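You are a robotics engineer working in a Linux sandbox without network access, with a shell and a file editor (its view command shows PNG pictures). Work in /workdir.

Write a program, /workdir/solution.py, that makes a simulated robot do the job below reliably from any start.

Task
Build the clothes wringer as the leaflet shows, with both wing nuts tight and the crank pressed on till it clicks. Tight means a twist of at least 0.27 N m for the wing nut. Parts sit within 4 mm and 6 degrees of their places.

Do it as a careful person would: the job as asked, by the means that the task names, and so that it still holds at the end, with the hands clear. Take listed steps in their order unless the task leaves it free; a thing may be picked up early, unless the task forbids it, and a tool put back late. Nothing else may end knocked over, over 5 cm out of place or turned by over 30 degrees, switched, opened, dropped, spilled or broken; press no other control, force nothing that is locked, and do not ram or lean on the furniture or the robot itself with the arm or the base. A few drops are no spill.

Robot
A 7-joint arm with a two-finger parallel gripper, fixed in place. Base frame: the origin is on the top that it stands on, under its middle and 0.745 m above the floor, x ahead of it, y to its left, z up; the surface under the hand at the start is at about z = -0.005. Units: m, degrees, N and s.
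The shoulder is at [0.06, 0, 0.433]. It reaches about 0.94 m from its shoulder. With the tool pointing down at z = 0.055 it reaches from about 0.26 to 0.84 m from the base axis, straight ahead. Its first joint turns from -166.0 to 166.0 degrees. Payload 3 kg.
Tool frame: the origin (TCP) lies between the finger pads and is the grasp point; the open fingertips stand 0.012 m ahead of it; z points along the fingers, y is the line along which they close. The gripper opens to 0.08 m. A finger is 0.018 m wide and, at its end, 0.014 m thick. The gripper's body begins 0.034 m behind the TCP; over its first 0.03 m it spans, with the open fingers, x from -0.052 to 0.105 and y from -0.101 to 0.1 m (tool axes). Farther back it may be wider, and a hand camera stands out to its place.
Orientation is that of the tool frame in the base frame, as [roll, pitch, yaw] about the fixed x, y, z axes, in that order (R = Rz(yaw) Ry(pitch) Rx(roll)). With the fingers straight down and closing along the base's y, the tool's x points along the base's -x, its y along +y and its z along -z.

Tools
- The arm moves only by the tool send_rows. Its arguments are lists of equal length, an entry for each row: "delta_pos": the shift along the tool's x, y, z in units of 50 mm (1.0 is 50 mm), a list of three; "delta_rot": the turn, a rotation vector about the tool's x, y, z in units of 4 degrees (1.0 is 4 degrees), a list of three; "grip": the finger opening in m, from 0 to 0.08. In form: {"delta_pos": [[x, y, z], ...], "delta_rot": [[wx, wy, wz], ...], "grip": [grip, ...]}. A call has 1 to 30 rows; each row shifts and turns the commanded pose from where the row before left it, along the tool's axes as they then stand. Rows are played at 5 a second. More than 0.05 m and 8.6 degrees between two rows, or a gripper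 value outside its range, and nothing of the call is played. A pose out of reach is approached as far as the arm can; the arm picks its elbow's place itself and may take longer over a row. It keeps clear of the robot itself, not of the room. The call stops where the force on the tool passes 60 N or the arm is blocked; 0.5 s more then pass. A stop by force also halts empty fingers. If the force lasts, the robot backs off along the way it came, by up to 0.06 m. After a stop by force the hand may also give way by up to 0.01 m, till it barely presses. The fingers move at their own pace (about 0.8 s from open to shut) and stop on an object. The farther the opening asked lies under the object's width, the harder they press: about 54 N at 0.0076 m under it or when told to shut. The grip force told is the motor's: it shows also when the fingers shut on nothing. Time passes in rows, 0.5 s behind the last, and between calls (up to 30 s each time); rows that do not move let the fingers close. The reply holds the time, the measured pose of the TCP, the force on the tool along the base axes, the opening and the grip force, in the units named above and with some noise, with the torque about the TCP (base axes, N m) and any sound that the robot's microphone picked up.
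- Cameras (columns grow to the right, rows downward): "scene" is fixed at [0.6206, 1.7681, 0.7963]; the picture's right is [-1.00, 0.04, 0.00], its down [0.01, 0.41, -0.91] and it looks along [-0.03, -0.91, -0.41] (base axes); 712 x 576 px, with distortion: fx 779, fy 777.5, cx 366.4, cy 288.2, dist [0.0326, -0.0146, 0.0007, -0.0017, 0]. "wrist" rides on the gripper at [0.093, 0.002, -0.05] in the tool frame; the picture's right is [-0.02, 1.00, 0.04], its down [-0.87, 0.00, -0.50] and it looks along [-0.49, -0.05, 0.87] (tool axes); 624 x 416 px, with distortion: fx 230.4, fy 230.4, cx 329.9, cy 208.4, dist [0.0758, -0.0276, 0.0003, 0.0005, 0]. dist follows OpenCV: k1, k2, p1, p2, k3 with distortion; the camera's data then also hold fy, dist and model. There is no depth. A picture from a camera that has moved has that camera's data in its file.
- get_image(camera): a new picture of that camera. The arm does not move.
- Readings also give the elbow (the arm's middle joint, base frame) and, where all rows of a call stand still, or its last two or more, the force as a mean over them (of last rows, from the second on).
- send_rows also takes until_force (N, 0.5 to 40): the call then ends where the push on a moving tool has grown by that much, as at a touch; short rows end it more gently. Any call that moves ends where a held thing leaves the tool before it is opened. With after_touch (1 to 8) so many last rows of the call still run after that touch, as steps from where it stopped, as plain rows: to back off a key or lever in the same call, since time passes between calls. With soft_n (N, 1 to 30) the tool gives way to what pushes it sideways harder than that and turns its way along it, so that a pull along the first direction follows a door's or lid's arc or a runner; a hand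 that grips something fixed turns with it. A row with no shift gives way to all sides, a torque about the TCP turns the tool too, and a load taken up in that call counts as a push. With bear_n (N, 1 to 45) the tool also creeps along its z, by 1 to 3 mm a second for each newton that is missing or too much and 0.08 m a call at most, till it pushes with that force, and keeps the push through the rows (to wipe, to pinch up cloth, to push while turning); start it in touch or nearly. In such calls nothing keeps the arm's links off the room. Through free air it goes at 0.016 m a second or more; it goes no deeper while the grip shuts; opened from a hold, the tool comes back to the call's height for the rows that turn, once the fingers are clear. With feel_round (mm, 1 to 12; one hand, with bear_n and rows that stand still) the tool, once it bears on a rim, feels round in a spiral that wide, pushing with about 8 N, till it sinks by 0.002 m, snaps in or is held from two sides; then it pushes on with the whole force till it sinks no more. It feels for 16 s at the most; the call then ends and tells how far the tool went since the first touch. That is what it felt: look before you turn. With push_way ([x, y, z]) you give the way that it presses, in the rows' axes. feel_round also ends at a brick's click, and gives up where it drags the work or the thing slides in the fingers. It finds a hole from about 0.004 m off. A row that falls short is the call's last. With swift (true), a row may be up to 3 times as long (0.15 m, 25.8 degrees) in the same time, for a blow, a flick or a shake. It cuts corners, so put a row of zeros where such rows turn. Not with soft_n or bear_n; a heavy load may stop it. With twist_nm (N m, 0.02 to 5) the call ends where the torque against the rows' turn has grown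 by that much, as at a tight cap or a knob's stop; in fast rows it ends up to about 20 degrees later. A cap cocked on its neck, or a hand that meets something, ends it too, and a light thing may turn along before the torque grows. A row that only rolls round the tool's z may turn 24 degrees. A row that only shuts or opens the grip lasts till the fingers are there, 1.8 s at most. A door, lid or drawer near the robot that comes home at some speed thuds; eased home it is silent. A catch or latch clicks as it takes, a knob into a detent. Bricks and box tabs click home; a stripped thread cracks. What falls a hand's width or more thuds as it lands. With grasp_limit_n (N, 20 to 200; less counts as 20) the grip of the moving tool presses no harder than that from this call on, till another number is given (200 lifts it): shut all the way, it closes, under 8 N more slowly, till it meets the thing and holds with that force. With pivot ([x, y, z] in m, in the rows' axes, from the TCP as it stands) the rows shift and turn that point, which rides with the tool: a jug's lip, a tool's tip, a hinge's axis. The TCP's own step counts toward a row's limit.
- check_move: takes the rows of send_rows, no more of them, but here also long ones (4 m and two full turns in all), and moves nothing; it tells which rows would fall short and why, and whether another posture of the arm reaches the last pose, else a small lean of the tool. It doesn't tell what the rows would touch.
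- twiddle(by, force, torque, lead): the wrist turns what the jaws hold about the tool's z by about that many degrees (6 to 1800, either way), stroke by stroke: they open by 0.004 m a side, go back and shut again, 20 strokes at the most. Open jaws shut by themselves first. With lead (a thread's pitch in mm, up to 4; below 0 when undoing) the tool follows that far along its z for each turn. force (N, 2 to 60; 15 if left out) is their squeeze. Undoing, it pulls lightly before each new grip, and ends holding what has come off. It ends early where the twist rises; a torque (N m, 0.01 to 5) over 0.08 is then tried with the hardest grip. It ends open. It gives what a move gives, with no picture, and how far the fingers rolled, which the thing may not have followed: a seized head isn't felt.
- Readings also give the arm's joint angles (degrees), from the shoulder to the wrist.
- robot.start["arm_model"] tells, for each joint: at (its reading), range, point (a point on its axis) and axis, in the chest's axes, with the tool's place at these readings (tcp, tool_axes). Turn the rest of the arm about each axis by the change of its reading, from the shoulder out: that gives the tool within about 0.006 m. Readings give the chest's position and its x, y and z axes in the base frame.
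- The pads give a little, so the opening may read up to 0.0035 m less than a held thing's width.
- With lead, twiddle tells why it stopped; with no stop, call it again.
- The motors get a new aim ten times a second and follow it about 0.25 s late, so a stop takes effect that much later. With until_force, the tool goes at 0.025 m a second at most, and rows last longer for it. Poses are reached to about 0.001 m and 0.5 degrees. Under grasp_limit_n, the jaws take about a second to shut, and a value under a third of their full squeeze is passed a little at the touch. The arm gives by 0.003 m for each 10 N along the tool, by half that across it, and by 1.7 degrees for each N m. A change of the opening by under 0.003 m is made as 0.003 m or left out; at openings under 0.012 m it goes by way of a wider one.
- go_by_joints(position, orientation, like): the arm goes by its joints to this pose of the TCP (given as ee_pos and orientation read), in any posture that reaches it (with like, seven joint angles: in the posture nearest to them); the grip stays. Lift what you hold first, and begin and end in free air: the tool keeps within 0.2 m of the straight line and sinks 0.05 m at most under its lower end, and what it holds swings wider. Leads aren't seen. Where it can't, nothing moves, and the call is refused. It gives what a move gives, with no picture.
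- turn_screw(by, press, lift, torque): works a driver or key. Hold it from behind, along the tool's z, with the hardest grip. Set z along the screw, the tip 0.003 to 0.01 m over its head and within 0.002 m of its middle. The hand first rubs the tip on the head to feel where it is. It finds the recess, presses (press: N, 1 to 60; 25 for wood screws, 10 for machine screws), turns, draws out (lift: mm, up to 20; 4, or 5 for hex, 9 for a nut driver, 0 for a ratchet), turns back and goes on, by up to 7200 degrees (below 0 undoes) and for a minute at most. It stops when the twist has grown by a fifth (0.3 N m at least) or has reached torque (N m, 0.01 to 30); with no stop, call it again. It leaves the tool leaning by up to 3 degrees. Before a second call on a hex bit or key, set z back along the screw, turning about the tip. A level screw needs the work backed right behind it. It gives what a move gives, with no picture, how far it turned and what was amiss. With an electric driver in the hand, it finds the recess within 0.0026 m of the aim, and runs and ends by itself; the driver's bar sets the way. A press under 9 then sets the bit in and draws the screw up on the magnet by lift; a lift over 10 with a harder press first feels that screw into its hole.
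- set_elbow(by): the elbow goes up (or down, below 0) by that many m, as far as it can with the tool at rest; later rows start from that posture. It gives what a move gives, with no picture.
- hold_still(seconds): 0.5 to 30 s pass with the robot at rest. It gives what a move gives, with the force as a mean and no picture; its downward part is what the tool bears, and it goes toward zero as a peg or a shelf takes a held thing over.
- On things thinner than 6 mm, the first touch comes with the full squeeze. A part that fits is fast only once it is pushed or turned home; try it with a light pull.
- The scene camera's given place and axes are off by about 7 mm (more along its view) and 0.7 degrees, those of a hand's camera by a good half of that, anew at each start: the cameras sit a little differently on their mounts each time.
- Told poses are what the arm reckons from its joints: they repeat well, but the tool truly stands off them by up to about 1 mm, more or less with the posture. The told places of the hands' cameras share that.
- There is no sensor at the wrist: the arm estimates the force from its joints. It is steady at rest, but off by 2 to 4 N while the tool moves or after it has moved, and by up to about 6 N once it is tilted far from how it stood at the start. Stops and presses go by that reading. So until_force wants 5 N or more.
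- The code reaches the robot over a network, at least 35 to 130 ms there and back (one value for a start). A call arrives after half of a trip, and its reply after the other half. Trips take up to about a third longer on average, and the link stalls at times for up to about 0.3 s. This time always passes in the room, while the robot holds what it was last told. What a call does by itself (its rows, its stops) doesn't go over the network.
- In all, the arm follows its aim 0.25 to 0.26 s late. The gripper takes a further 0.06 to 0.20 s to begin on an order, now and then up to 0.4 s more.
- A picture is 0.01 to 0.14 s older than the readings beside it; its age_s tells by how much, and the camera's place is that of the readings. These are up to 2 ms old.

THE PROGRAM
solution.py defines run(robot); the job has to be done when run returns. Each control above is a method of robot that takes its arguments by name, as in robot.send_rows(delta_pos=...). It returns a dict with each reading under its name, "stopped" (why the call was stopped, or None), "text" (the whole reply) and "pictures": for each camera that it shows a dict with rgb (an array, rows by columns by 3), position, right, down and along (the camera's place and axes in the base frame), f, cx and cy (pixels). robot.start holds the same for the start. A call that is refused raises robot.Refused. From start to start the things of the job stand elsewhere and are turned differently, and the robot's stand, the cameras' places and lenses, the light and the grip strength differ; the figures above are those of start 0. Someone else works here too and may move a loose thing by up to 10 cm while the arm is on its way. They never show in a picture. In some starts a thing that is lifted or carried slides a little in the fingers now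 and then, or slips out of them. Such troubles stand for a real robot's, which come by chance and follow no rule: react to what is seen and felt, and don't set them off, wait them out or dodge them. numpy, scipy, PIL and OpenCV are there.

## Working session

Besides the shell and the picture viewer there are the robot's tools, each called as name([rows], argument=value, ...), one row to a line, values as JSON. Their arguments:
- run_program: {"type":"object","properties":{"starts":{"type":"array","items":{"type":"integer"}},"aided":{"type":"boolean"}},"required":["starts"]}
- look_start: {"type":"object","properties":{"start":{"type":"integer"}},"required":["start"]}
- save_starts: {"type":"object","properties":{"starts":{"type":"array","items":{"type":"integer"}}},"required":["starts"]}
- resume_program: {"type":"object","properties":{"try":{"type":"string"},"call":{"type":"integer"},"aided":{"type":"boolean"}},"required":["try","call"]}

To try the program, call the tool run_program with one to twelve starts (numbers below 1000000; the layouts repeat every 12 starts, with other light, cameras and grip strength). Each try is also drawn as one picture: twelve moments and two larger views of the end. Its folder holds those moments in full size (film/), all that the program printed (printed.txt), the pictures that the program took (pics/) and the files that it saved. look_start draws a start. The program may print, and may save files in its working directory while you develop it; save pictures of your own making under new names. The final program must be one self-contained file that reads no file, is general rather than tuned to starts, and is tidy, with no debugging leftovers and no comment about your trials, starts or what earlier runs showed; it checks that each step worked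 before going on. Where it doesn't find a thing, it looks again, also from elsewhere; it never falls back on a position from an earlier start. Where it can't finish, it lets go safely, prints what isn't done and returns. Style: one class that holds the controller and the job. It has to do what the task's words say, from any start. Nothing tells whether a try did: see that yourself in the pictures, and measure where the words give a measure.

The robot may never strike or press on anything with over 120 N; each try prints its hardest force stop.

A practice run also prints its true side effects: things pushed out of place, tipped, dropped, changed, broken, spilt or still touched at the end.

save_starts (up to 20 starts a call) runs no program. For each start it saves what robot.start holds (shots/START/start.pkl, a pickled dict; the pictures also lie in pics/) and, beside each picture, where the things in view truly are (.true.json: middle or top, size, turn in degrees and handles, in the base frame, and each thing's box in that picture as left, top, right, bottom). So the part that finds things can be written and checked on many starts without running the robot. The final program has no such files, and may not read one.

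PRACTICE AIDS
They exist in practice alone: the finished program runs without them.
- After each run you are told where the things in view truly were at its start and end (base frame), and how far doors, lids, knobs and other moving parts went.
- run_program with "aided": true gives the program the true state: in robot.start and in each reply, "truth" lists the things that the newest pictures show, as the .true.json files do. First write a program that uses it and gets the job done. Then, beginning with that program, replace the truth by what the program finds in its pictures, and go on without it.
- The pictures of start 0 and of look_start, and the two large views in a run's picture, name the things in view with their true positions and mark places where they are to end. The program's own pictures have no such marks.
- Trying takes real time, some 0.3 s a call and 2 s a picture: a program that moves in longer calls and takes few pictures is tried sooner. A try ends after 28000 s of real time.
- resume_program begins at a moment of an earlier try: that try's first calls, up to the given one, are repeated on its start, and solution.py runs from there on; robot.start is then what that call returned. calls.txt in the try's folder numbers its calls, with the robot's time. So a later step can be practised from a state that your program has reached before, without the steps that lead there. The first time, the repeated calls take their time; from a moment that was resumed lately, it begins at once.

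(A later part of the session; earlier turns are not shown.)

```bash
cd /workdir && cat src/b_tkinds.py src/e_arm.py
```

```text
def kit(scale):
    """The kinds of part. rests: which way is down, in the part's axes, and the turn after which it looks the same."""
    upright, on_side, still = (-EZ, 180), (EX, 180), (-EZ, 1)
    table = {
        "pan": (1, "blue", pan_shape(), [upright]),
        "top roller": (1, "red", roller_shape(118.2), [on_side]),
        "bar": (1, "brown", bar_shape(), [upright]),
        "drive roller": (1, "pale", roller_shape(DRIVE_END), [(EX, 360)]),
        "shelf": (1, "pale", shelf_shape(), [upright]),
        "fork": (2, "red", fork_shape(), [upright, (EX, 360), (EY, 360), (EZ, 180)]),
        "guide": (2, "yellow", tube_shape(10.43, 3.9, 22.8), [still, on_side]),
        "nut": (2, "yellow", nut_shape(), [upright] + [(unit([0.33 * s, 1, 0]), 360) for s in SIDES]),
        "crank": (1, "black and brown", crank_shape(), [(-EZ, 360), (EY, 360), (-EY, 360)]),
        "block": (2, "black", block_shape(), [upright, (EX, 360), (EY, 360)]),
        "washer": (2, "steel", tube_shape(10.6, 3.9, 3.0), [still]),
        "spring": (2, "steel", tube_shape(7.1, 4.9, 20.7), [still, on_side])}
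    kinds = {}
    for name, (count, colour, shape, rests) in table.items():
        large = np.ptp(np.vstack(shape[0]), axis=0).max() > 100
        kinds[name] = Record(name=name, count=count, colour=colour, rests=rests, large=large, tube=rests[0] is still,
                             solid=solid(*shape, step=4 if large else 2, scale=scale), grasps=grasps(name, scale))
    thin = kinds["washer"].solid
    thin.left = thin.right = np.sign(thin.points - thin.middle) * EZ
    return kinds


def grasps(name, scale):
    """The ways to hold a kind of part: the tool's pose in the part's axes, the width between the pads and a cost."""
    found = []

    def add(centre, closing, approach, width, depths, pitches, cost=0.0, roll=0.0):
        axes = np.array([cross(closing, approach), closing, approach]).T
        for rank, depth in enumerate(depths):
            for pitch in pitches:
                G = pose(axes, np.array(centre) * scale * MM) @ turn(EX, roll) @ turn(EY, pitch) @ at_mm(0, 0, -depth)
                found.append(Record(G=G, width=width * scale * MM, cost=cost + 0.4 * rank, depth=depth * MM, roll=roll))

    steep, slanted = (0, 8, -8, 16, -16, 24, -24, 31, -31), (38, -38, 45, -45, 52, -52, 60, -60)
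    if name == "pan":
        for x in (0, 16, -16, 24, -24, 32, -32):
            add((x, 0, 13), EY, -EZ, 53.6, [4], steep[:5], abs(x) / 50)
    elif "roller" in name:
        for z in (0, 14, -14, 26, -26):
            for side in SIDES:
                add((0, 0, z), side * EY, EX, 2 * ROLLER_RADIUS, [3], steep, abs(z) / 50)
    elif name == "fork":
        for y in (0, 11, -11):
            add((0, y, 54), EX, -EZ, 23.6, [4, 7], steep, abs(y) / 40)
        add((0, 0, 48), EX, -EZ, 23.6, [4], slanted, 0.5)
        add((0, 0, 48), EY, -EZ, 39.6, [4, 6], slanted, 1)
    elif name == "block":
        for y in (0, 6, -6, 11, -11):
            add((0, y, 9), EX, -EZ, 23.6, [5, 8], steep if y else steep + slanted, abs(y) / 40)
        add((0, 0, 8), EY, -EZ, 39.6, [5, 7], steep + slanted, 3)
    elif name == "spring":
        add((0, 0, 14), EY, -EZ, 15, [4, 7, 10, 12], steep + slanted)
    elif name == "guide":
        add((0, 0, 14), EY, -EZ, 20.9, [3, 7.5, 10], steep + slanted)
    elif name == "washer":
        add((0, 0, 1.5), EY, -EZ, 21.2, [8, 9.5, 11], steep[:3])
    elif name == "bar":
        for x in (0, 18, -18, 34, -34):
            for roll in (0, 10, -10, 20, -20, 30, -30):
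                add((x, 0, 22), EY, -EZ, 16.2 + abs(roll) / 10, [5.5, 9], steep[:1] + steep[3:], abs(x) / 25 + abs(roll) / 4, roll)
    elif name == "nut":
        add((0, 0, 8), EY, -EZ, 14.9, [6], [0])
        add((0, 0, 14), EX, -EZ, 37.7, [5], [0], 1)
        for pitch in (52, -52, 45, -45, 38, -38, 64, -64, 70, -70):
            slope = np.radians(90 - abs(pitch))
            for side in SIDES:
                add((0, 0, 12), unit([1, 0.33 * side, 0]), -EZ, 36.7, [12 - (6.7 - 8.7 * np.sin(slope)) / np.cos(slope)], [pitch], 2)
    elif name == "shelf":
        for x in (0, 20, -20):
            add((x, 0, 4.2), EY, -EZ, 34.3, [9], steep[:5], abs(x) / 25)
    elif name == "crank":
        for side in SIDES:
            add((0, 0, 12), side * EY, -EZ, 19.4, [3, 6], slanted)
            for way in SIDES:
                add((17.8, 0, 18), side * EX, way * EY, 55, [6, 8], steep + slanted, 1)
                add((37, 0, 36), side * EX, way * EY, 16.7, [6, 8], steep + slanted, 4)
    return sorted(found, key=lambda grasp: grasp.cost)


def lookalikes(kind, T):
    """The poses in which a part looks as it does at T; a round one that lies is turned with its x about down."""
    if not kind.tube and "roller" not in kind.name:
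        return [T] if kind.name == "crank" else [T, T @ turn(EZ, 180)]
    flip = about(kind.solid.middle, turn(EX, 180))
    if abs(T[2, 2]) > 0.7:
        return [(T if T[2, 2] > 0 else T @ flip) @ turn(EZ, a) for a in range(0, 360, 15)]
    T = T @ turn(EZ, np.degrees(np.arctan2(-T[2, 1], -T[2, 0])))
    return [P @ turn(EZ, a) for P in [T, T @ flip][:1 if kind.name == "drive roller" else 2] for a in (0, 10, -10, 20, -20)]


# Stances for looking over the table: x, y, z (mm, frame axes), the camera's heading and its added dip (degrees).
SURVEY = [(-110, -10, 220, 200, 25), (-290, -60, 200, 200, 0), (-320, -70, 220, 270, 5), (-20, -40, 220, 270, 10),
          (-70, -20, 220, 360, -10), (180, -130, 215, 380, 25), (360, -150, 140, 360, 15), (360, 30, 140, 360, 15),
          (400, -60, 140, 270, 15), (240, 20, 150, 270, 15), (250, -170, 140, 270, 15), (370, -130, 140, 200, 15),
          (300, 20, 150, 190, 15)]


class WringerBuilder:
    """The arm's controller and the job."""

    def __init__(self, robot):
        self.robot = robot
        self.reply = self.tool = self.joints = self.opening = None
        self.note(robot.start)
        self.aim, self.grip = self.tool, min(self.opening, 0.08)
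        model = robot.start["arm_model"]
        joints = np.array(model["point"]) + robot.start["chest position"]
        self.shoulder = joints[1]
        self.upper_arm, self.forearm = norm(joints[3] - joints[1]), norm(joints[4] - joints[3])
        wrist = np.array(model["tool_axes"]) @ (np.array(model["point"][4]) - model["tcp"])
        self.wrist_aside, self.wrist_back = norm(wrist[:2]), -wrist[2]
        self.forearm_bend = np.radians(angle(joints[4] - joints[3], model["axis"][4]))
        self.ranges = np.array(model["range"])
        self.mount = inverse(self.tool) @ make_view(robot.start["pictures"]["wrist"]).told
        self.lens = np.eye(4)
        self.grey = np.log(np.full(3, 128, np.float32))
        self.finger, self.palm = solid(*finger_shape(), step=3), solid(*palm_shape(self.mount[:3, 3]), step=12)
        self.parts, self.held, self.hold, self.frame = [], None, None, None
        self.scale = 1.0

    # ------------------------------------------------------------ the arm

    def note(self, reply):
        self.reply = reply
        self.tool = pose(Rotation.from_euler("xyz", reply["orientation"], degrees=True).as_matrix(), reply["ee_pos"])
        self.joints, self.opening = np.array(reply["joint angles"]), reply["opening"]
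        return reply

    def posture(self, T):
        """The arm with its elbow up and the tool at T, or None if that is out of reach."""
        z = T[:3, 2]
        knuckle = T[:3, 3] - z * self.wrist_back
        hinge = unit(cross(EZ, knuckle - self.shoulder))
        for _ in range(8):
            hinge = unit(hinge - z * (hinge @ z))
            wrist = knuckle + cross(hinge, z) * self.wrist_aside
            span = wrist - self.shoulder
            length, out = norm(span), unit(span * [1, 1, 0])
            if not 0.25 < length < self.upper_arm + self.forearm - 0.01:
                return None
            dip = np.arccos((length ** 2 + self.forearm ** 2 - self.upper_arm ** 2) / (2 * length * self.forearm))
            dip -= np.arcsin(span[2] / length)
            axis = out * np.cos(dip + self.forearm_bend) - EZ * np.sin(dip + self.forearm_bend)
            level, across = cross(EZ, out), unit(cross(axis, z))
            sign = 1 if across @ level >= 0 or angle(axis, z) > 45 else -1
            hinge = unit(hinge + 2 * sign * across)
        inward = cross(hinge, z)
        roll = np.degrees(np.arctan2(cross(inward, T[:3, 0]) @ z, inward @ T[:3, 0]))
        middle = self.ranges[6].mean()
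        return Record(wrist=wrist, hinge=hinge, axis=axis, swivel=angle(hinge, level), bend=sign * angle(axis, z),
                      roll=(roll - middle + 180) % 360 - 180 + middle, stretch=length)

    def lean_and_heading(self, T):
        """A tool pose as a lean from straight down and a heading, counted the way that the last joint can turn."""
        lean = swing(-EZ, T[:3, 2])
        x = lean[:3, :3].T @ T[:3, 0]
        heading = np.degrees(np.arctan2(-x[1], -x[0]))
        arm = self.posture(T)
        out = T[:3, 3] - T[:3, 2] * self.wrist_back - self.shoulder
        near = np.degrees(np.arctan2(out[1], out[0])) - (arm.roll if arm else self.ranges[6].mean())
        return rotvec(lean), (heading - near + 180) % 360 - 180 + near

    def between(self, A, B, step, swivel):
        """Tool poses from A to B, at most step metres and swivel degrees apart, easing in and out."""
        (lean_a, heading_a), (lean_b, heading_b) = self.lean_and_heading(A), self.lean_and_heading(B)
        sweep = abs(heading_b - heading_a) + np.degrees(norm(lean_b - lean_a))
        count = max(1, int(np.ceil(max(norm(B[:3, 3] - A[:3, 3]) / step, sweep / swivel))))
        pace = np.ones(count) if count < 3 else np.r_[0.4, np.ones(count), 0.4]
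        return [pose(rotation(lean_a + (lean_b - lean_a) * u), A[:3, 3] + (B[:3, 3] - A[:3, 3]) * u)
                @ turn(EZ, heading_a + (heading_b - heading_a) * u) @ turn(EY, 180) for u in np.cumsum(pace) / pace.sum()]

    def play(self, poses, **options):
        """Sends the tool through the poses, one row each."""
        for first in range(0, len(poses), 30):
            batch = poses[first:first + 30]
            rows = [inverse(a) @ b for a, b in zip([self.aim] + batch, batch)]
            self.note(self.robot.send_rows(delta_pos=[(row[:3, 3] / 0.05).round(7).tolist() for row in rows],
                                           delta_rot=[(np.degrees(rotvec(row)) / 4).round(7).tolist() for row in rows],
                                           grip=[float(self.grip)] * len(rows), **options))
            self.aim = batch[-1]
            log("  play", len(rows), options or "", "at", self.where(), "err", (self.tool[:3, 3] - self.aim[:3, 3]) / MM, round(turn_between(self.tool, self.aim), 2), self.reply["ft_force"], "open", self.opening, "q", self.joints.round().tolist(), self.reply["stopped"] or "")  # DEV
            if self.reply["stopped"]:
                self.aim = self.tool
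                return False
        return True

    def move(self, *goals, step=0.04, swivel=8.0, rest=0):
        """Moves through free air by way of the given poses; tells whether the tool arrived."""
        poses = []
        for a, b in zip((self.aim,) + goals, goals):
            poses += self.between(a, b, step, swivel)
        self.play(poses + poses[-1:] * rest)
        miss = inverse(self.aim) @ self.tool
        share = 1.0 if norm(miss[:3, 3]) > 2 * MM or turn_between(miss, np.eye(4)) > 1 else 0.2 * (len(poses) > 3)
        self.aim = self.aim @ pose(rotation(rotvec(miss) * share), miss[:3, 3] * share)
        return norm(self.tool[:3, 3] - goals[-1][:3, 3]) < 6 * MM and turn_between(self.tool, goals[-1]) < 3

    def steer(self, goal, step=0.004, rest=1, **options):
        """A short move that also makes up for what the tool now stands off its aim."""
        return self.play((poses := self.between(self.aim, goal @ inverse(self.tool) @ self.aim, step, 3.0))
                         + poses[-1:] * rest, **options)

    def set_grip(self, opening, **options):
        self.grip = float(np.clip(opening, 0, 0.08))
        self.play([self.aim] * 2, **options)

    def picture(self):
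        """A new view from the hand's camera, which also tells the tool's pose more finely than the readings."""
        picture = self.robot.get_image(camera="wrist")["pictures"]["wrist"]
        view = make_view(picture)
        view.T, view.tool, view.opening = view.told @ self.lens, view.told @ inverse(self.mount), self.opening
        self.balance(view)
        view.id = keep_shot(picture, self)  # DEV
        return view

    def stance(self, x, y, z, heading, pitch=0.0):
        """A tool pose over the frame's point (mm): the camera looks along heading, and further down by pitch."""
        return self.frame @ at_mm(x, y, z) @ turn(EZ, heading) @ turn(EY, 180 + pitch)
```

```bash
cd /workdir && cat src/f_see.py src/g_plan.py
```

```text
    # ------------------------------------------------------------ finding things

    def spot(self, x, y, z):
        """A pose in the frame's axes, from mm at the kit's nominal size."""
        return self.frame @ shift(np.array([x, y, z]) * self.scale * MM)

    def set_scene(self):
        """Builds the solids of the kit and of all that stands still."""
        self.kinds = kit(self.scale)
        self.stand = (solid(*frame_shape(), step=4, scale=self.scale), self.frame)
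        self.rests = (solid(*rests_shape(), step=4, scale=self.scale), self.frame)
        self.board = (solid([box(*BOARD_X, *BOARD_Y, -40, BOARD_TOP)], step=50, scale=self.scale), self.frame)
        self.table = (solid([box(-900, 900, -900, 900, -90, TABLE_TOP)], step=900, scale=self.scale), self.frame)
        self.fixed = [self.table, self.board, self.stand, self.rests, (solid(*robot_shape(), step=15), np.eye(4)),
                      (solid(*backdrop_shape(), step=15), self.frame)]
        self.floors = self.frame[2, 3] + np.array([TABLE_TOP, BOARD_TOP, 7.4]) * self.scale * MM

    def sight_frame(self, picture):
        """The frame's rough pose from the scene camera: the green thing on the table."""
        view, s = make_view(picture), solid(*frame_shape(), step=5)
        r, g, b = np.moveaxis(np.log(cv2.GaussianBlur(view.rgb.astype(np.float32), (0, 0), 1) + 8), 2, 0)
        _, _, stats, centres = cv2.connectedComponentsWithStats(((g - r > 0.3) & (g - b > 0.08)).astype(np.uint8))
        eye, found = view.T[:3, 3], []
        for k in np.argsort(-stats[1:, 4])[:30] + 1:
            ray = view.T[:3, :3] @ camera_rays(view, centres[k])[0]
            place = (eye + ray * (0.04 - eye[2]) / ray[2]) * [1, 1, 0.1]
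            if ray[2] < 0 and 0.25 < norm(place) < 0.85 and len(found) < 250:
                found += [best_shift(s, shift(place) @ turn(EZ, a), [view], grid(0.07, 0.005), 3, most=150)
                          for a in range(0, 360, 4)]
        if not found:
            return None
        return refine(s, max(found, key=lambda f: f[0])[1], [view], (5, 4, 3, 2, 1.3),
                      slack=(np.eye(3), (50, 50, 0.1, 0.02, 0.02, 30)))

    def find_frame(self):
        """Finds the frame, and with it the kit's size and the true seat of the hand's camera."""
        self.frame = self.sight_frame(self.robot.start["pictures"]["scene"])
        self.set_scene()
        self.move(self.stance(70, -10, 245, 180, -10), rest=1)
        views, s = [self.picture()], self.stand[0]
        rough = max((best_shift(s, self.frame @ turn(EZ, a), views, grid(0.06, 0.003, (-0.008, 0, 0.008)), 3, most=150)
                     for a in range(-8, 9, 2)), key=lambda f: f[0])[1]
        rough = refine(s, rough, views, (5, 4, 3, 2, 1.3), slack=(np.eye(3), (50, 50, 50, 0.02, 0.02, 30)))
        self.frame = raised(rough, self.frame[2, 3] - rough[2, 3])
        views += self.look_from(SURVEY)
        self.frame, self.scale, self.lens = calibrate(views[:7], rough, 1.0, self.lens, (12, 9, 7, 5, 4, 3, 2, 1.5))
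        for view in views:
            view.T = view.told @ self.lens
            self.balance(view)
        self.frame, self.scale, self.lens = calibrate(views, self.frame, self.scale, self.lens, (1.5, 1, 0.7, 0.6, 0.6))
        self.set_scene()
        log("frame", self.frame[:3, 3] / MM, self.scale, self.lens[:3, 3] / MM, support(*self.stand, views[:7]))  # DEV
        return views

    def look_from(self, stances):
        """Pictures from those of the stances that the arm can take."""
        return [self.picture() for stance in stances if self.travel(self.stance(*stance))]

    def balance(self, view):
        """Notes where the view shows the hand and the board, and the board's colour in it."""
        view.free = ~np.any([silhouette(view, s, T, 2) for s, T in self.hand(view.tool, view.opening)], axis=0)
        x, y = np.meshgrid(np.linspace(*BOARD_X, 80), np.linspace(*BOARD_Y, 30))
        pixels = project(view, apply(self.frame, np.stack([x, y, 0 * x], -1) * self.scale * MM))
        rim = np.vstack([pixels[0], pixels[:, -1], pixels[-1, ::-1], pixels[::-1, 0]])
        view.board = cv2.fillPoly(np.zeros(view.free.shape, np.uint8), [np.clip(rim, -1e6, 1e6).astype(np.int32)], 1)
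        shown = pixels[in_sight(view, pixels)]
        if len(shown) > 60:
            self.grey = np.log(np.median(sample(view.rgb, shown), axis=0) + 8).astype(np.float32)
        view.grey = self.grey

    def scenery(self, but=None):
        """All that can hide something: (solid, pose) pairs."""
        return [self.stand] + [(p.kind.solid, p.T) for p in self.parts if p is not but and p.T is not None]

    def likely_places(self, kind, views, others, count):
        """The places where the pictures agree most on something of the kind's colour that isn't known yet."""
        x, y = np.meshgrid(np.arange(-600, 620, 4.0), np.arange(-258, 260, 4.0))
        best = np.zeros(x.shape)
        for z in (8, 24) if kind.large else (0, 9, 17):
            points = apply(self.frame, np.stack([x, y, 0 * x + z], -1) * MM)
            votes, weights = np.zeros(x.shape), np.full(x.shape, 0.15)
            for view in views:
                pixels = project(view, points)
                weight = in_sight(view, pixels) * np.minimum(0.22 / np.linalg.norm(points - view.T[:3, 3], axis=2), 1) ** 3
                unknown = 1 - sample(covered(view, others).astype(np.uint8), pixels)
                votes += weight * unknown * sample(colour_map(view, kind.colour.split()[0]), pixels) / 255
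                weights += weight * (0.3 + 0.7 * unknown)
            open_table = ((y < 112) | (x > 170)) & (np.linalg.norm(points[..., :2], axis=2) > 0.21)
            near, wide = (ndimage.gaussian_filter((votes / weights) ** 2 * open_table, kind.solid.radius / MM / k,
                                                  mode="constant") for k in (12, 5))
            best = np.maximum(best, near - 0.8 * wide)
        peaks = np.argwhere((best == ndimage.maximum_filter(best, 5)) & (best > max(0.01, 0.15 * best.max())))
        return [points[i, j] for i, j in sorted(peaks, key=lambda p: -best[p[0], p[1]])[:count]]

    def merit(self, kind, T, views, others):
        """How well the edges and the colour in the pictures bear out a part of this kind at pose T."""
        s, inside, around = kind.solid, [], []
        for view in views:
            colour = colour_map(view, kind.colour) * ~covered(view, others)
            inside.append(colour[silhouette(view, s, T) & view.free])
            around.append(colour[silhouette(view, s, T, 7) & ~silhouette(view, s, T, 3) & view.free])
        fill, spill = (sum(c.sum(dtype=float) for c in cs) / 255 / (sum(map(len, cs)) + 1) for cs in (inside, around))
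        self.terms = (round(support(s, T, views, others), 2), round(float(fill), 2), round(float(spill), 2))  # DEV
        return support(s, T, views, others) * min(1, 0.3 + 2.5 * fill) + 0.25 * (fill - spill)

    def settle(self, kind, T, views, others):
        """Lays a part that is seen nearly flat on the table, the board or a batten exactly so, if that fits as well."""
        s = kind.solid
        down = nearest_rest(kind, T)
        flat, best = about(apply(T, s.middle), swing(down, -EZ)) @ T, (support(s, T, views, others) - 0.05, T)
        for floor, (under, _) in zip(self.floors, (self.table, self.board, self.rests)):
            laid = shift(EZ * (floor - apply(flat, s.corners)[:, 2].min())) @ flat
            if abs(laid[2, 3] - flat[2, 3]) < 7 * MM and angle(down, -EZ) < 25:
                laid = refine(s, laid, views, (2, 1.3, 0.9, 0.6), others, (np.eye(3), (9, 9, 0.1, 0.02, 0.02, 20)))
                local = apply(inverse(self.frame) @ laid, s.points)
                clear = min(distance(thing[0], local).min() for thing in (self.board, self.rests)) > -1.5 * MM
                if clear and distance(under, local).min() < 1.5 * MM:
                    best = max(best, (support(s, laid, views, others), laid), key=lambda found: found[0])
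        return best[1]

    def fit_at(self, kind, place, views, others):
        """The merit and pose of the best fit of a loose part near a place."""
        s, views = kind.solid, views_of(place, kind.solid.radius, views)
        if len(views) < 2:
            return 0.0, None
        reach = max(0.009, s.radius * (0.8 if kind.name == "crank" else 0.45))
        rough = rough_poses(kind, place, views[:4], others, reach, np.linspace(self.floors[0], self.floors[2], 5))
        T = polish(s, [T for _, T in rough[:6]], views, others + [self.board])[1]
        T = T if kind.large else self.settle(kind, T, views, others + [self.board])
        middle = apply(T, s.middle)
        inside = any(distance(other, apply(inverse(P), middle)[None])[0] < 0 for other, P in others + [self.rests])
        if inside or angle(nearest_rest(kind, T), -EZ) > 40:
            return 0.0, None
        return self.merit(kind, T, views, others), T

    def search(self, kind, views):
        """Finds the missing parts of a kind in the pictures, anywhere on the table."""
        others, count = self.scenery(), 3 if kind.large else 5 if kind.colour in ("red", "yellow") else 9
        found = [self.fit_at(kind, place, views, others) for place in self.likely_places(kind, views, others, count)]
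        found = sorted((f for f in found if f[0] > 0), key=lambda f: -f[0])
        self.found = list(found)  # DEV
        for part in self.parts:
            if part.kind is kind and part.T is None and found and found[0][0] > (0.58 if kind.large else 0.45):
                part.T = found[0][1]
                middle = apply(part.T, kind.solid.middle)
                found = [f for f in found if norm(apply(f[1], kind.solid.middle) - middle) > 13 * MM]

    # ------------------------------------------------------------ planning

    def hand(self, T, opening):
        """The palm and both fingers as (solid, pose) pairs."""
        out = shift(EY * opening / 2)
        return [(self.palm, T), (self.finger, T @ out), (self.finger, T @ np.diag([-1, -1, 1, 1]) @ out)]

    def obstacles(self, but=None):
        return self.fixed + self.scenery(but)[1:]

    def strain(self, T):
        """How awkward a tool pose is for the arm; infinite where it can't be taken."""
        lean = angle(T[:3, 2], -EZ)
        arm = self.posture(T) if lean < 66 else None
        if arm is None:
            return np.inf
        spare = min(arm.roll - self.ranges[6, 0], self.ranges[6, 1] - arm.roll)
        wrist = np.array([arm.wrist + arm.hinge * aside - arm.axis * back for aside in (-0.03, 0.03) for back in (0, 0.1)])
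        if (spare < 10 or arm.bend < 12 or arm.swivel > 85
                or any(distance(s, apply(inverse(P), wrist)).min() < 0.07 for s, P in self.fixed[1:3] + self.fixed[4:])):
            return np.inf
        return (lean / 60 + max(0, 1 - spare / 35) + 2 * max(0, 1 - arm.bend / 28) + (arm.swivel / 70) ** 2
                + max(0, 1 - (self.upper_arm + self.forearm - arm.stretch) / 0.04))

    def crowding(self, T, opening, things):
        """How tight the hand stands among things; infinite where it touches them."""
        cost = 0.0
        for piece, least, ample in zip(self.hand(T, opening), (2.5, 0.4, 0.4), (10, 4, 4)):
            for thing in things:
                room = gap(piece, thing, ample * MM) / MM
                if room < least:
                    return np.inf
                on_floor = piece[0] is self.finger and (thing is self.table or thing is self.board)
                cost += (0.1 if on_floor else 1.2) * ((ample - room) / (ample - least)) ** 2
        return cost

    def is_free(self, T, room):
        """Whether the hand and what it holds keep that far from everything at tool pose T."""
        moving = self.hand(T, max(self.grip, self.opening))
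        moving += [(self.held.kind.solid, T @ self.hold)] if self.held else []
        return all(gap(piece, thing, room) >= room for thing in self.obstacles(self.held) for piece in moving)

    def route(self, goal):
        """Poses that lead to the goal: straight up as far as needed, across, and straight down."""
        for by_front in (False, True):
            for height in (0.0, 0.06, 0.1, 0.14, 0.18, 0.21, 0.24, 0.27, 0.31):
                way = [raised(T, max(0, height - T[2, 3])) for T in (self.aim, goal)]
                if by_front:
                    poses = self.between(*way, 0.04, 8)
                    heading = self.lean_and_heading(poses[len(poses) // 2])[1]
                    front = shift(self.spot(170, -140, 0)[:3, 3] + EZ * height) @ turn(EZ, heading) @ turn(EY, 180)
                    way.insert(1, front)
                poses = [T for a, b in zip(way, way[1:]) for T in self.between(a, b, 0.02, 10)]
                if all(self.is_free(T, 14 * MM) for T in poses[::-1]) and all(
                        (arm := self.posture(T)) and arm.bend > 6 for T in poses):
                    return way + [goal]
        return None

    def travel(self, goal):
        """Goes to a tool pose, over and around things; tells whether the tool arrived."""
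        way = self.route(goal)
        log("travel", apply(inverse(self.frame), goal[:3, 3]) / MM, way and [round(T[2, 3], 3) for T in way])  # DEV
        if way is None:
            return False
        way = [b for a, b in zip([self.aim] + way, way) if not np.allclose(a, b)] or [goal]
        return self.move(*way, rest=1)

    def cheapest(self, options, bound, check):
        """Of (tool pose, cost, choice) options the one of least cost with strain and check added, if under the bound."""
        best = (bound, None)
        for cost, T, choice in sorted(((cost + self.strain(T), T, choice) for T, cost, choice in options if cost < bound),
                                      key=lambda option: option[0]):
            if cost < best[0] and (cost := cost + check(T, choice)) < best[0]:
                best = (cost, choice)
        return best

    def best_goal(self, part, grasp, goals, bound=30.0):
        """The cost and the goal, of those that goals(grasp) gives, where a part held like this is best let go."""
        things = self.obstacles(part)
        return self.cheapest([(goal.T @ grasp.G, goal.cost, goal) for goal in goals(grasp)], bound,
                             lambda T, _: sum(self.crowding(T, grasp.width + more, things) for more in (LET_GO, 0)) / 2)

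    def plan(self, part, goals, bound=30.0):
        """The best way to take a part and let it go at one of the goals, or None."""
        things, poses, best = self.obstacles(part), lookalikes(part.kind, part.T), None
        for grasp in part.kind.grasps:
            def at_pick(T, choice):
                if any(gap(piece, (part.kind.solid, part.T), MM) < MM for piece in self.hand(T, choice[1])):
                    return np.inf
                return self.crowding(T, choice[1], things) + self.crowding(T, grasp.width, things)

            picks = [(T @ grasp.G, cost, (T, grasp.width + more))
                     for T in poses for more, cost in ((12 * MM, 0), (6 * MM, 0.5))]
            taking, pick = self.cheapest(picks, bound - grasp.cost, at_pick)
            if pick:
                setting, goal = self.best_goal(part, grasp, goals, bound - grasp.cost - taking)
                if goal:
                    bound = grasp.cost + taking + setting
                    best = Record(part=part, cost=bound, grasp=grasp, T=pick[0], opening=pick[1], goal=goal)
        return best

    def seat_goals(self, seat):
        """Where a part may be let go for a seat: in it, or a little above, from where it slides home."""
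        goals = [Record(T=about(raised(T, drop * MM)[:3, 3], turn(self.frame[:3, 0], tilt)) @ raised(T, drop * MM),
                        seat=seat, drop=drop * MM, cost=drop / 6 + abs(tilt) / 20)
                 for T in lookalikes(self.kinds[seat.name], seat.T) for drop in seat.drops for tilt in seat.tilts]
        return lambda grasp: goals

    def parking_goals(self, part):
        """Free places on the board where a part can be stood upright, to be taken again in another way."""
        s, things, places = part.kind.solid, self.obstacles(part)[2:], []
        for x in range(-340, 380, 30):
            for y in range(-165, 50, 30):
                T = self.spot(x, y, BOARD_TOP)
                room = min(distance(other, apply(inverse(P) @ T, [EZ * 5 * MM]))[0] for other, P in things)
                places.append((8 * max(0, 1 - room / 0.08) ** 2 + 2 * abs(norm(T[:3, 3]) - 0.6) + norm((T - part.T)[:3, 3]), T))
        chosen = []
        for cost, T in sorted(places, key=lambda place: place[0]):
            if len(chosen) < 4 and all(norm((T - other)[:3, 3]) > 0.07 for _, other in chosen):
                chosen.append((cost, T))
        stands = [(cost, P) for cost, T in chosen for heading in range(0, 360, 30)
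                  if all(gap((s, P := T @ turn(EZ, heading)), thing, 0.012) >= 0.012 for thing in things)]

        def goals(grasp):
            found, axis = [], cross(grasp.G[:3, 2], -EZ)
            for tilt in (0, 8, 16, 24)[:1 if part.kind.large or norm(axis) < 0.5 else 2 if s.half[2] > 0.02 else 4]:
                lean = turn(axis, tilt)
                lean = raised(lean, 0.5 * MM - apply(lean, s.corners)[:, 2].min())
                found += [Record(T=T @ lean, seat=None, drop=0.0, cost=cost + tilt / 10) for cost, T in stands]
            return found
        return goals

    def seats(self):
        """The leaflet's steps: each part's place, how far above it the part meets its guides, and how to let go."""
        def seat(name, T, entry, drops=(0,), tilts=(0,), out=EZ):
            return Record(name=name, T=T, entry=entry * self.scale * MM, drops=drops, tilts=tilts, out=out)

        axle, along = SILL_TOP + 12 + SHAFT_RADIUS, turn(EY, 90)
        block, washer = SILL_TOP + 60.3, POST_TOP + BAR_THICK
        ends, studs = [(s * POST_X, 0) for s in SIDES], [(s * POST_X, -s * STUD_Y) for s in SIDES]
        return ([seat("pan", self.spot(0, 0, 10.2), 4)]
                + [seat("fork", self.spot(*xy, SILL_TOP), POST_TOP - SILL_TOP, range(0, 40, 3)) for xy in ends]
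                + [seat("drive roller", self.spot(0, 0, axle) @ along, block - axle + SHAFT_RADIUS),
                   seat("top roller", self.spot(0, 0, axle + 2 * ROLLER_RADIUS) @ along, 10)]
                + [seat("block", self.spot(*xy, block), POST_TOP - block, range(0, 30, 2)) for xy in ends]
                + [seat("spring", self.spot(*xy, block + 14.3), 9.5, (0, 1.5, 3)) for xy in ends]
                + [seat("bar", self.spot(0, 0, POST_TOP), STUD_TOP - POST_TOP)]
                + [seat("washer", self.spot(*xy, washer), STUD_TOP - washer, (1, 3, 5, 7)) for xy in studs]
                + [seat("nut", self.spot(*xy, STUD_TOP), 0) for xy in studs]
                + [seat("shelf", self.spot(0, PIN_Y, PIN_FOOT), PIN_TOP - PIN_FOOT, (22,), range(24, 42, 2))]
                + [seat("guide", self.spot(s * PIN_X, PIN_Y, PIN_FOOT + 8.4), PIN_TOP - PIN_FOOT - 8.4, (0, 2, 4, 6))
                   for s in SIDES]
                + [seat("crank", self.spot(DRIVE_END - 14, 0, axle) @ along, 14, tilts=range(-90, 91, 10), out=self.frame[:3, 0])])
```

```bash
cd /workdir && cat src/c_vision.py src/d_find.py
```

```text
# ---------------------------------------------------------------- pictures

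def make_view(picture):
    """A picture with its camera: T takes camera axes to the base frame."""
    u, _, vt = np.linalg.svd(np.array([picture[k] for k in ("right", "down", "along")], float).T)
    K = np.diag([picture["f"], picture.get("fy", picture["f"]), 1.0])
    K[:2, 2] = picture["cx"] - 0.5, picture["cy"] - 0.5
    rgb = np.ascontiguousarray(picture["rgb"], np.uint8)
    root = np.sqrt(cv2.GaussianBlur(rgb.astype(np.float32), (0, 0), 0.6) + 12) * 20
    mix = np.float32([[0.33, 0.34, 0.33], [0.9, -0.9, 0], [0.4, 0.4, -0.8]])
    told = pose(u @ vt, picture["position"])
    return Record(rgb=rgb, tone=cv2.transform(root, mix), told=told, T=told, K=K, f=float(picture["f"]),
                  dist=np.array(picture.get("dist", np.zeros(5)), float), free=np.ones(rgb.shape[:2], bool), maps={})


def project(view, points):
    """Pixels of points in the base frame; those out of the camera's sight fall far outside the picture."""
    c = (np.asarray(points) - view.T[:3, 3]) @ view.T[:3, :3]
    depth = np.maximum(c[..., 2], 1e-4)
    x, y = c[..., 0] / depth, c[..., 1] / depth
    r = np.minimum(x * x + y * y, 4.0)
    k1, k2, p1, p2, k3 = view.dist
    radial = 1 + r * (k1 + r * (k2 + r * k3)) + (r < 4) * 2 * (p1 * y + p2 * x)
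    return np.stack([(x * radial + p2 * r) * view.K[0, 0] + view.K[0, 2],
                     (y * radial + p1 * r) * view.K[1, 1] + view.K[1, 2]], -1)


def camera_rays(view, pixels):
    flat = cv2.undistortPointsIter(np.asarray(pixels, float).reshape(-1, 1, 2), view.K, view.dist, None, None,
                                   (cv2.TERM_CRITERIA_COUNT, 20, 0)).reshape(-1, 2)
    return unit(np.c_[flat, np.ones(len(flat))])


def in_sight(view, pixels, margin=4):
    """Which pixels lie in the picture and are not covered by the hand."""
    h, w = view.free.shape
    u, v = pixels[..., 0], pixels[..., 1]
    inside = (u > margin) & (v > margin) & (u < w - 1 - margin) & (v < h - 1 - margin)
    return inside & view.free[np.clip(v + 0.5, 0, h - 1).astype(int), np.clip(u + 0.5, 0, w - 1).astype(int)]


def sample(image, pixels):
    grid = np.clip(pixels, -9, 9999).astype(np.float32).reshape(len(pixels), -1, 2)
    values = cv2.remap(image, grid, None, cv2.INTER_LINEAR, borderMode=cv2.BORDER_REPLICATE)
    return values.reshape(pixels.shape[:-1] + image.shape[2:])


def unblocked(view, points, others):
    """Which points none of the other (solid, pose) pairs hides."""
    eye, clear = view.T[:3, 3], np.ones(len(points), bool)
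    reach = np.linalg.norm(points - eye, axis=1)
    rays = (points - eye) / reach[:, None]
    for s, T in others:
        middle = apply(T, s.middle) - eye
        ahead = rays @ middle
        near = clear & (middle @ middle - ahead ** 2 < s.radius ** 2) & (ahead < reach + s.radius)
        if near.any():
            back = inverse(T)
            clear[near] = ~hidden(s, apply(back, points[near]), apply(back, eye))
    return clear


def edge_pixels(view, points, along, others=()):
    """Those of the edge points that a view shows: their places, pixels and normals in the picture."""
    pixels = project(view, points)
    tangent = project(view, points + along * MM) - pixels
    per_mm = view.f * MM / np.linalg.norm(points - view.T[:3, 3], axis=1)
    keep = in_sight(view, pixels) & (np.linalg.norm(tangent, axis=1) > 0.25 * per_mm)
    keep[keep] = unblocked(view, points[keep], others)
    view.kept = keep  # DEV
    return points[keep], pixels[keep], unit(tangent[keep, ::-1] * [1, -1])


def outline(s, T, view, others=()):
    """The edge points of a solid at pose T that a view shows."""
    index = edges_seen(s, apply(inverse(T), view.T[:3, 3]))
    view.index = index  # DEV
    return edge_pixels(view, apply(T, s.points[index]), s.along[index] @ T[:3, :3].T, others)


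def steps_across(view, pixels, normals, reach, count=3):
    """Offsets (px) and heights of the strongest steps in the picture across each edge point."""
    offsets = np.arange(-reach - 1.25, reach + 1.3, 0.5)
    line = pixels[:, None] + normals[:, None] * offsets[:, None]
    side = (normals[:, ::-1] * [-1.3, 1.3])[:, None]
    profile = sum(sample(view.tone, line + side * k) for k in (-1, 0, 1)) / 3
    slope = np.linalg.norm(profile[:, 3:] - profile[:, :-3], axis=2)
    before, here, after = slope[:, :-2], slope[:, 1:-1], slope[:, 2:]
    height = np.where((here > before) & (here >= after), here, 0)
    place = offsets[1:-4] + 0.75 + 0.25 * (after - before) / np.maximum(2 * here - before - after, 1e-3) * (height > 0)
    best = np.argsort(-height, axis=1)[:, :count]
    return np.take_along_axis(place, best, 1), np.take_along_axis(height, best, 1)


def edge_terms(view, points, pixels, normals, sigma, faint=12.0):
    """For each edge point: the picture's steps near it, how far to trust them, and its pixels of shift per metre."""
    place, height = steps_across(view, pixels, normals, np.ceil(2.2 * sigma + 0.5))
    moved = project(view, points[:, None] + np.eye(3) * 1e-5) - pixels[:, None]
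    return Record(points=points, place=place, trust=height ** 2 / (height ** 2 + faint ** 2),
                  gain=np.einsum("nij,nj->ni", moved, normals) / 1e-5)


def match_steps(place, trust, moved, sigma):
    """Softly assigns edge points to steps: weight and offset for each point."""
    w = trust * np.exp(-0.5 * ((place - moved[:, None]) / sigma) ** 2)
    total = w.sum(1)
    return total / (total + 0.25), (w * place).sum(1) / (total + 1e-9)


def edge_maps(view, spread):
    """For eight directions, how much like an edge the picture is at or near each pixel (0 to 255)."""
    if spread not in view.maps:
        gx, gy = (cv2.Sobel(view.tone, -1, dx, 1 - dx, scale=1 / 8) for dx in (1, 0))
        a, b = (cv2.GaussianBlur(cv2.transform(m, np.ones((1, 3))), (0, 0), 0.6) for m in (gx * gx - gy * gy, 2 * gx * gy))
        power = cv2.magnitude(a, b) + 1e-3
        crest = power / (power + 4.5 ** 2) * np.sqrt(power / cv2.dilate(power, np.ones((3, 3))))
        disc = cv2.getStructuringElement(cv2.MORPH_ELLIPSE, (2 * spread + 1,) * 2)
        maps = []
        for t in np.arange(8, dtype=np.float32) * np.float32(np.pi / 4):
            m = cv2.convertScaleAbs(crest * np.maximum((a * np.cos(t) + b * np.sin(t)) / power, 0) ** 2, alpha=255)
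            maps.append(cv2.GaussianBlur(cv2.dilate(m, disc), (0, 0), 0.7 * spread) if spread else m)
        view.maps[spread] = np.array(maps)
    return view.maps[spread]


def edge_response(view, pixels, normals, spread):
    direction = np.round(np.arctan2(normals[:, 1], normals[:, 0]) * 8 / np.pi).astype(int) % 8
    h, w = view.free.shape
    u, v = (np.clip(pixels[..., k] + 0.5, 0, n - 1).astype(int) for k, n in enumerate((w, h)))
    return edge_maps(view, spread).ravel()[(direction * h + v) * w + u] / 255


def support(s, T, views, others=()):
    """The share of the solid's visible edges that the pictures bear out."""
    found = [edge_response(view, *outline(s, T, view, others)[1:], 0) for view in views]
    return float(np.concatenate(found).sum() / (sum(map(len, found)) + 0.05 * len(s.points)))


def best_shift(s, T, views, shifts, spread, others=(), most=60):
    """Tries the pose at each of the shifts; gives the best score and pose."""
    total, count = np.zeros(len(shifts)), 6
    for view in views:
        points, pixels, normals = outline(s, T, view, others)
        few = np.linspace(0, len(points) - 1, min(most, len(points))).astype(int)
        slopes = (project(view, points[few, None] + np.eye(3) * MM) - pixels[few, None]) / MM
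        moved = (shifts @ slopes.transpose(1, 0, 2).reshape(3, -1)).reshape(len(shifts), -1, 2)
        total += edge_response(view, pixels[few] + moved, normals[few], spread).sum(1)
        count += len(few)
    best = int(np.argmax(total))
    return total[best] / count, shift(shifts[best]) @ T


def grid(reach, step, heights=(0.0,)):
    side = np.arange(-(reach // step), reach // step + 1) * step
    return np.array([[x, y, z] for x in side for y in side for z in heights if np.hypot(x, y) <= reach])


def refine(s, T, views, sigmas=(3, 2, 1.3, 0.9, 0.6), others=(), slack=None):
    """Moves a pose until the solid's edges lie on those in the pictures.

    slack = (axes, six spreads in mm and degrees) holds the pose near the one given, along and about those axes.
    """
    axes, spreads = slack or (np.eye(3), (30, 30, 30, 60, 60, 60))
    root = np.kron(np.eye(2), axes[:3, :3].T) / (np.array(spreads) * np.repeat([MM, np.pi / 180], 3))[:, None]
    hold, gone = root.T @ root, np.zeros(6)
    for sigma in sigmas:
        middle = apply(T, s.middle)
        terms = [edge_terms(view, *seen, sigma) for view in views if len((seen := outline(s, T, view, others))[0])]
        if not terms:
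            break
        J = np.vstack([np.c_[e.gain, np.cross(e.points - middle, e.gain)] for e in terms])
        place, trust = np.vstack([e.place for e in terms]), np.vstack([e.trust for e in terms])
        x = np.zeros(6)
        for _ in range(5):
            weight, offset = match_steps(place, trust, J @ x, sigma)
            x = np.linalg.solve((J.T * weight) @ J + hold, J.T @ (weight * offset) - hold @ gone)
        T = shift(x[:3]) @ about(middle, pose(rotation(x[3:]), 0)) @ T
        gone += x
    return T


def silhouette(view, s, T, grow=0):
    """The pixels that a solid at pose T covers."""
    mask = np.zeros(view.free.shape, np.uint8)
    for piece in s.pieces:
        corners = apply(T, piece)
        if np.all((corners - view.T[:3, 3]) @ view.T[:3, 2] > 5 * MM):
            rim = cv2.convexHull(np.round(project(view, corners) * 8).astype(np.int32))
            cv2.fillConvexPoly(mask, rim, 1, shift=3)
            if grow:
                cv2.polylines(mask, [rim], True, 1, 2 * grow, shift=3)
    return mask > 0


def covered(view, things):
    """The pixels that any of the (solid, pose) pairs covers."""
    key = b"".join(T.tobytes() for _, T in things)
    if view.maps.get("things") != key:
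        view.maps.update(things=key, covered=np.any([silhouette(view, s, T, 2) for s, T in things], axis=0))
    return view.maps["covered"]


def above(value, low, high):
    return np.clip((value - low) / (high - low), 0, 1)


def colour_map(view, colour):
    """How much each pixel looks like the colour (0 to 1), judged against the grey of the kit's board."""
    if colour not in view.maps:
        r, g, b = np.moveaxis(np.log(cv2.GaussianBlur(view.rgb.astype(np.float32), (0, 0), 0.8) + 8) - view.grey, 2, 0)
        red, yellow = r - g, g - b
        plain = above(np.abs(red) + np.abs(yellow), 0.4, 0.25)
        black, brown = above(g, -0.45, -0.85) * plain, above(red, 0.1, 0.18) * above(red + yellow, 0.24, 0.36)
        slope = cv2.magnitude(*(cv2.Sobel(view.tone[..., 0], -1, dx, 1 - dx) for dx in (1, 0)))
        busy = above(cv2.medianBlur(cv2.convertScaleAbs(slope, alpha=2.5), 11).astype(np.float32), 30, 130)
        found = {"blue": above(red + yellow, -0.15, -0.35), "red": above(red, 0.28, 0.42),
                 "brown": brown * above(red, 0.6, 0.45), "pale": above(g, 0.1, 0.3) * view.board,
                 "yellow": above(yellow - red, 0.15, 0.4), "black": black, "black and brown": np.maximum(black, brown),
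                 "steel": busy * plain * above(g, -1.2, -0.6)}[colour]
        view.maps[colour] = (found * 255).astype(np.uint8)
    return view.maps[colour]


def calibrate(views, frame, scale, lens, sigmas):
    """Fits the frame's pose, the kit's size and the true seat of the hand's camera to the frame and the pads."""
    spreads = np.r_[[20 * MM] * 3, np.radians([0.02, 0.02, 10]), [3 * MM] * 3, np.radians([0.25] * 3), 0.02]
    hold = np.diag(spreads ** -2.0)
    for sigma in sigmas:
        s, rows = solid(*frame_shape(), step=4, scale=scale), []
        for view in views:
            view.T = view.told @ lens
            whole = Record(**{**vars(view), "free": np.ones_like(view.free)})
            marks, along = pad_marks(view.opening)
            pads = edge_pixels(whole, apply(view.tool, marks), along @ view.tool[:3, :3].T)
            for seen, faint, fixed in ((outline(s, frame, view), 12, 1), (pads, 30, 0)):
                if len(seen[0]):
                    e = edge_terms(view, *seen, sigma, faint)
                    arm, sight, axes = e.points - frame[:3, 3], e.points - view.T[:3, 3], view.T[:3, :3]
                    rows.append((np.c_[e.gain * fixed, np.cross(arm, e.gain) * fixed, -e.gain @ axes,
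                                       -np.cross(sight, e.gain) @ axes, np.sum(arm * e.gain, 1) * fixed],
                                 e.place, e.trust))
        J, place, trust = (np.vstack(column) for column in zip(*rows))
        gone = np.r_[0, 0, 0, rotvec(swing(EZ, frame[:3, 2])), lens[:3, 3], rotvec(lens), 0]
        x = np.zeros(13)
        for _ in range(6):
            weight, offset = match_steps(place, trust, J @ x, sigma)
            weight = weight / sigma ** 2
            x = np.linalg.solve((J.T * weight) @ J + hold, J.T @ (weight * offset) - hold @ gone)
        frame = shift(x[:3]) @ about(frame[:3, 3], pose(rotation(x[3:6]), 0)) @ frame
        lens, scale = lens @ pose(rotation(x[9:12]), x[6:9]), scale * (1 + x[12])
    for view in views:
        view.T = view.told @ lens
    return frame, scale, lens


def views_of(place, radius, views, count=5):
    """The nearest views that show most of a ball."""
    rim = place + np.array([EX, EY, -EX, -EY, 0 * EZ]) * min(radius * 0.7, 0.025)
    shown = [v for v in views if in_sight(v, project(v, rim)).sum() >= 4 and norm(v.T[:3, 3] - place) < 0.35 + 2 * radius]
    return sorted(shown, key=lambda v: norm(v.T[:3, 3] - place))[:count]


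def polish(s, starts, views, others):
    """The best supported pose reached from the given ones, also by tipping the best of them this way and that."""
    def fitted(T):
        T = refine(s, T, views, (2.5, 2, 1.5, 1, 0.7), others)
        return support(s, T, views, others), T

    best = max(map(fitted, starts), key=lambda found: found[0])
    for _ in range(3):
        T = best[1]
        arms = np.ptp(s.corners, axis=0)
        tipped = [T @ about(s.middle, turn(axis, sign * min(16, 0.9 / np.delete(arms, k).max())))
                  for k, axis in enumerate(np.eye(3)) for sign in SIDES]
        other = max(map(fitted, tipped), key=lambda found: found[0])
        settled, best = other[0] < best[0] + 0.015, max(best, other, key=lambda found: found[0])
        if settled:
            break
    return best


def rough_poses(kind, place, views, others, reach, floors):
    """Scored poses, best first, of a part that rests near a place on one of the floors (heights)."""
    s, found = kind.solid, []
    step = 4 * MM if kind.large else 2 * MM
    shifts = grid(reach, step, floors)
    for down, period in kind.rests:
        lying = swing(down, -EZ)
        lying = shift(-np.r_[apply(lying, s.middle)[:2], apply(lying, s.corners)[:, 2].min()]) @ lying
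        for heading in range(0, period, 5 if kind.large else 12):
            T = shift(place * [1, 1, 0] + EZ * np.mean(floors)) @ turn(EZ, heading) @ lying
            found.append(best_shift(s, T, views, shifts - EZ * np.mean(floors), 3 if kind.large else 2, others, 40))
    return sorted(found, key=lambda f: -f[0])


def nearest_rest(kind, T):
    """The direction that would point down if the part lay in the rest that is nearest to its pose."""
    downs = [down for down, _ in kind.rests]
    if kind.tube or "roller" in kind.name:
        downs = [unit(-T[2, :3] * (np.abs(down) if down[2] else 1 - EZ)) for down in downs]
    return T[:3, :3] @ max(downs + [down * [-1, -1, 1] for down in downs], key=lambda down: -T[2, :3] @ down)
```

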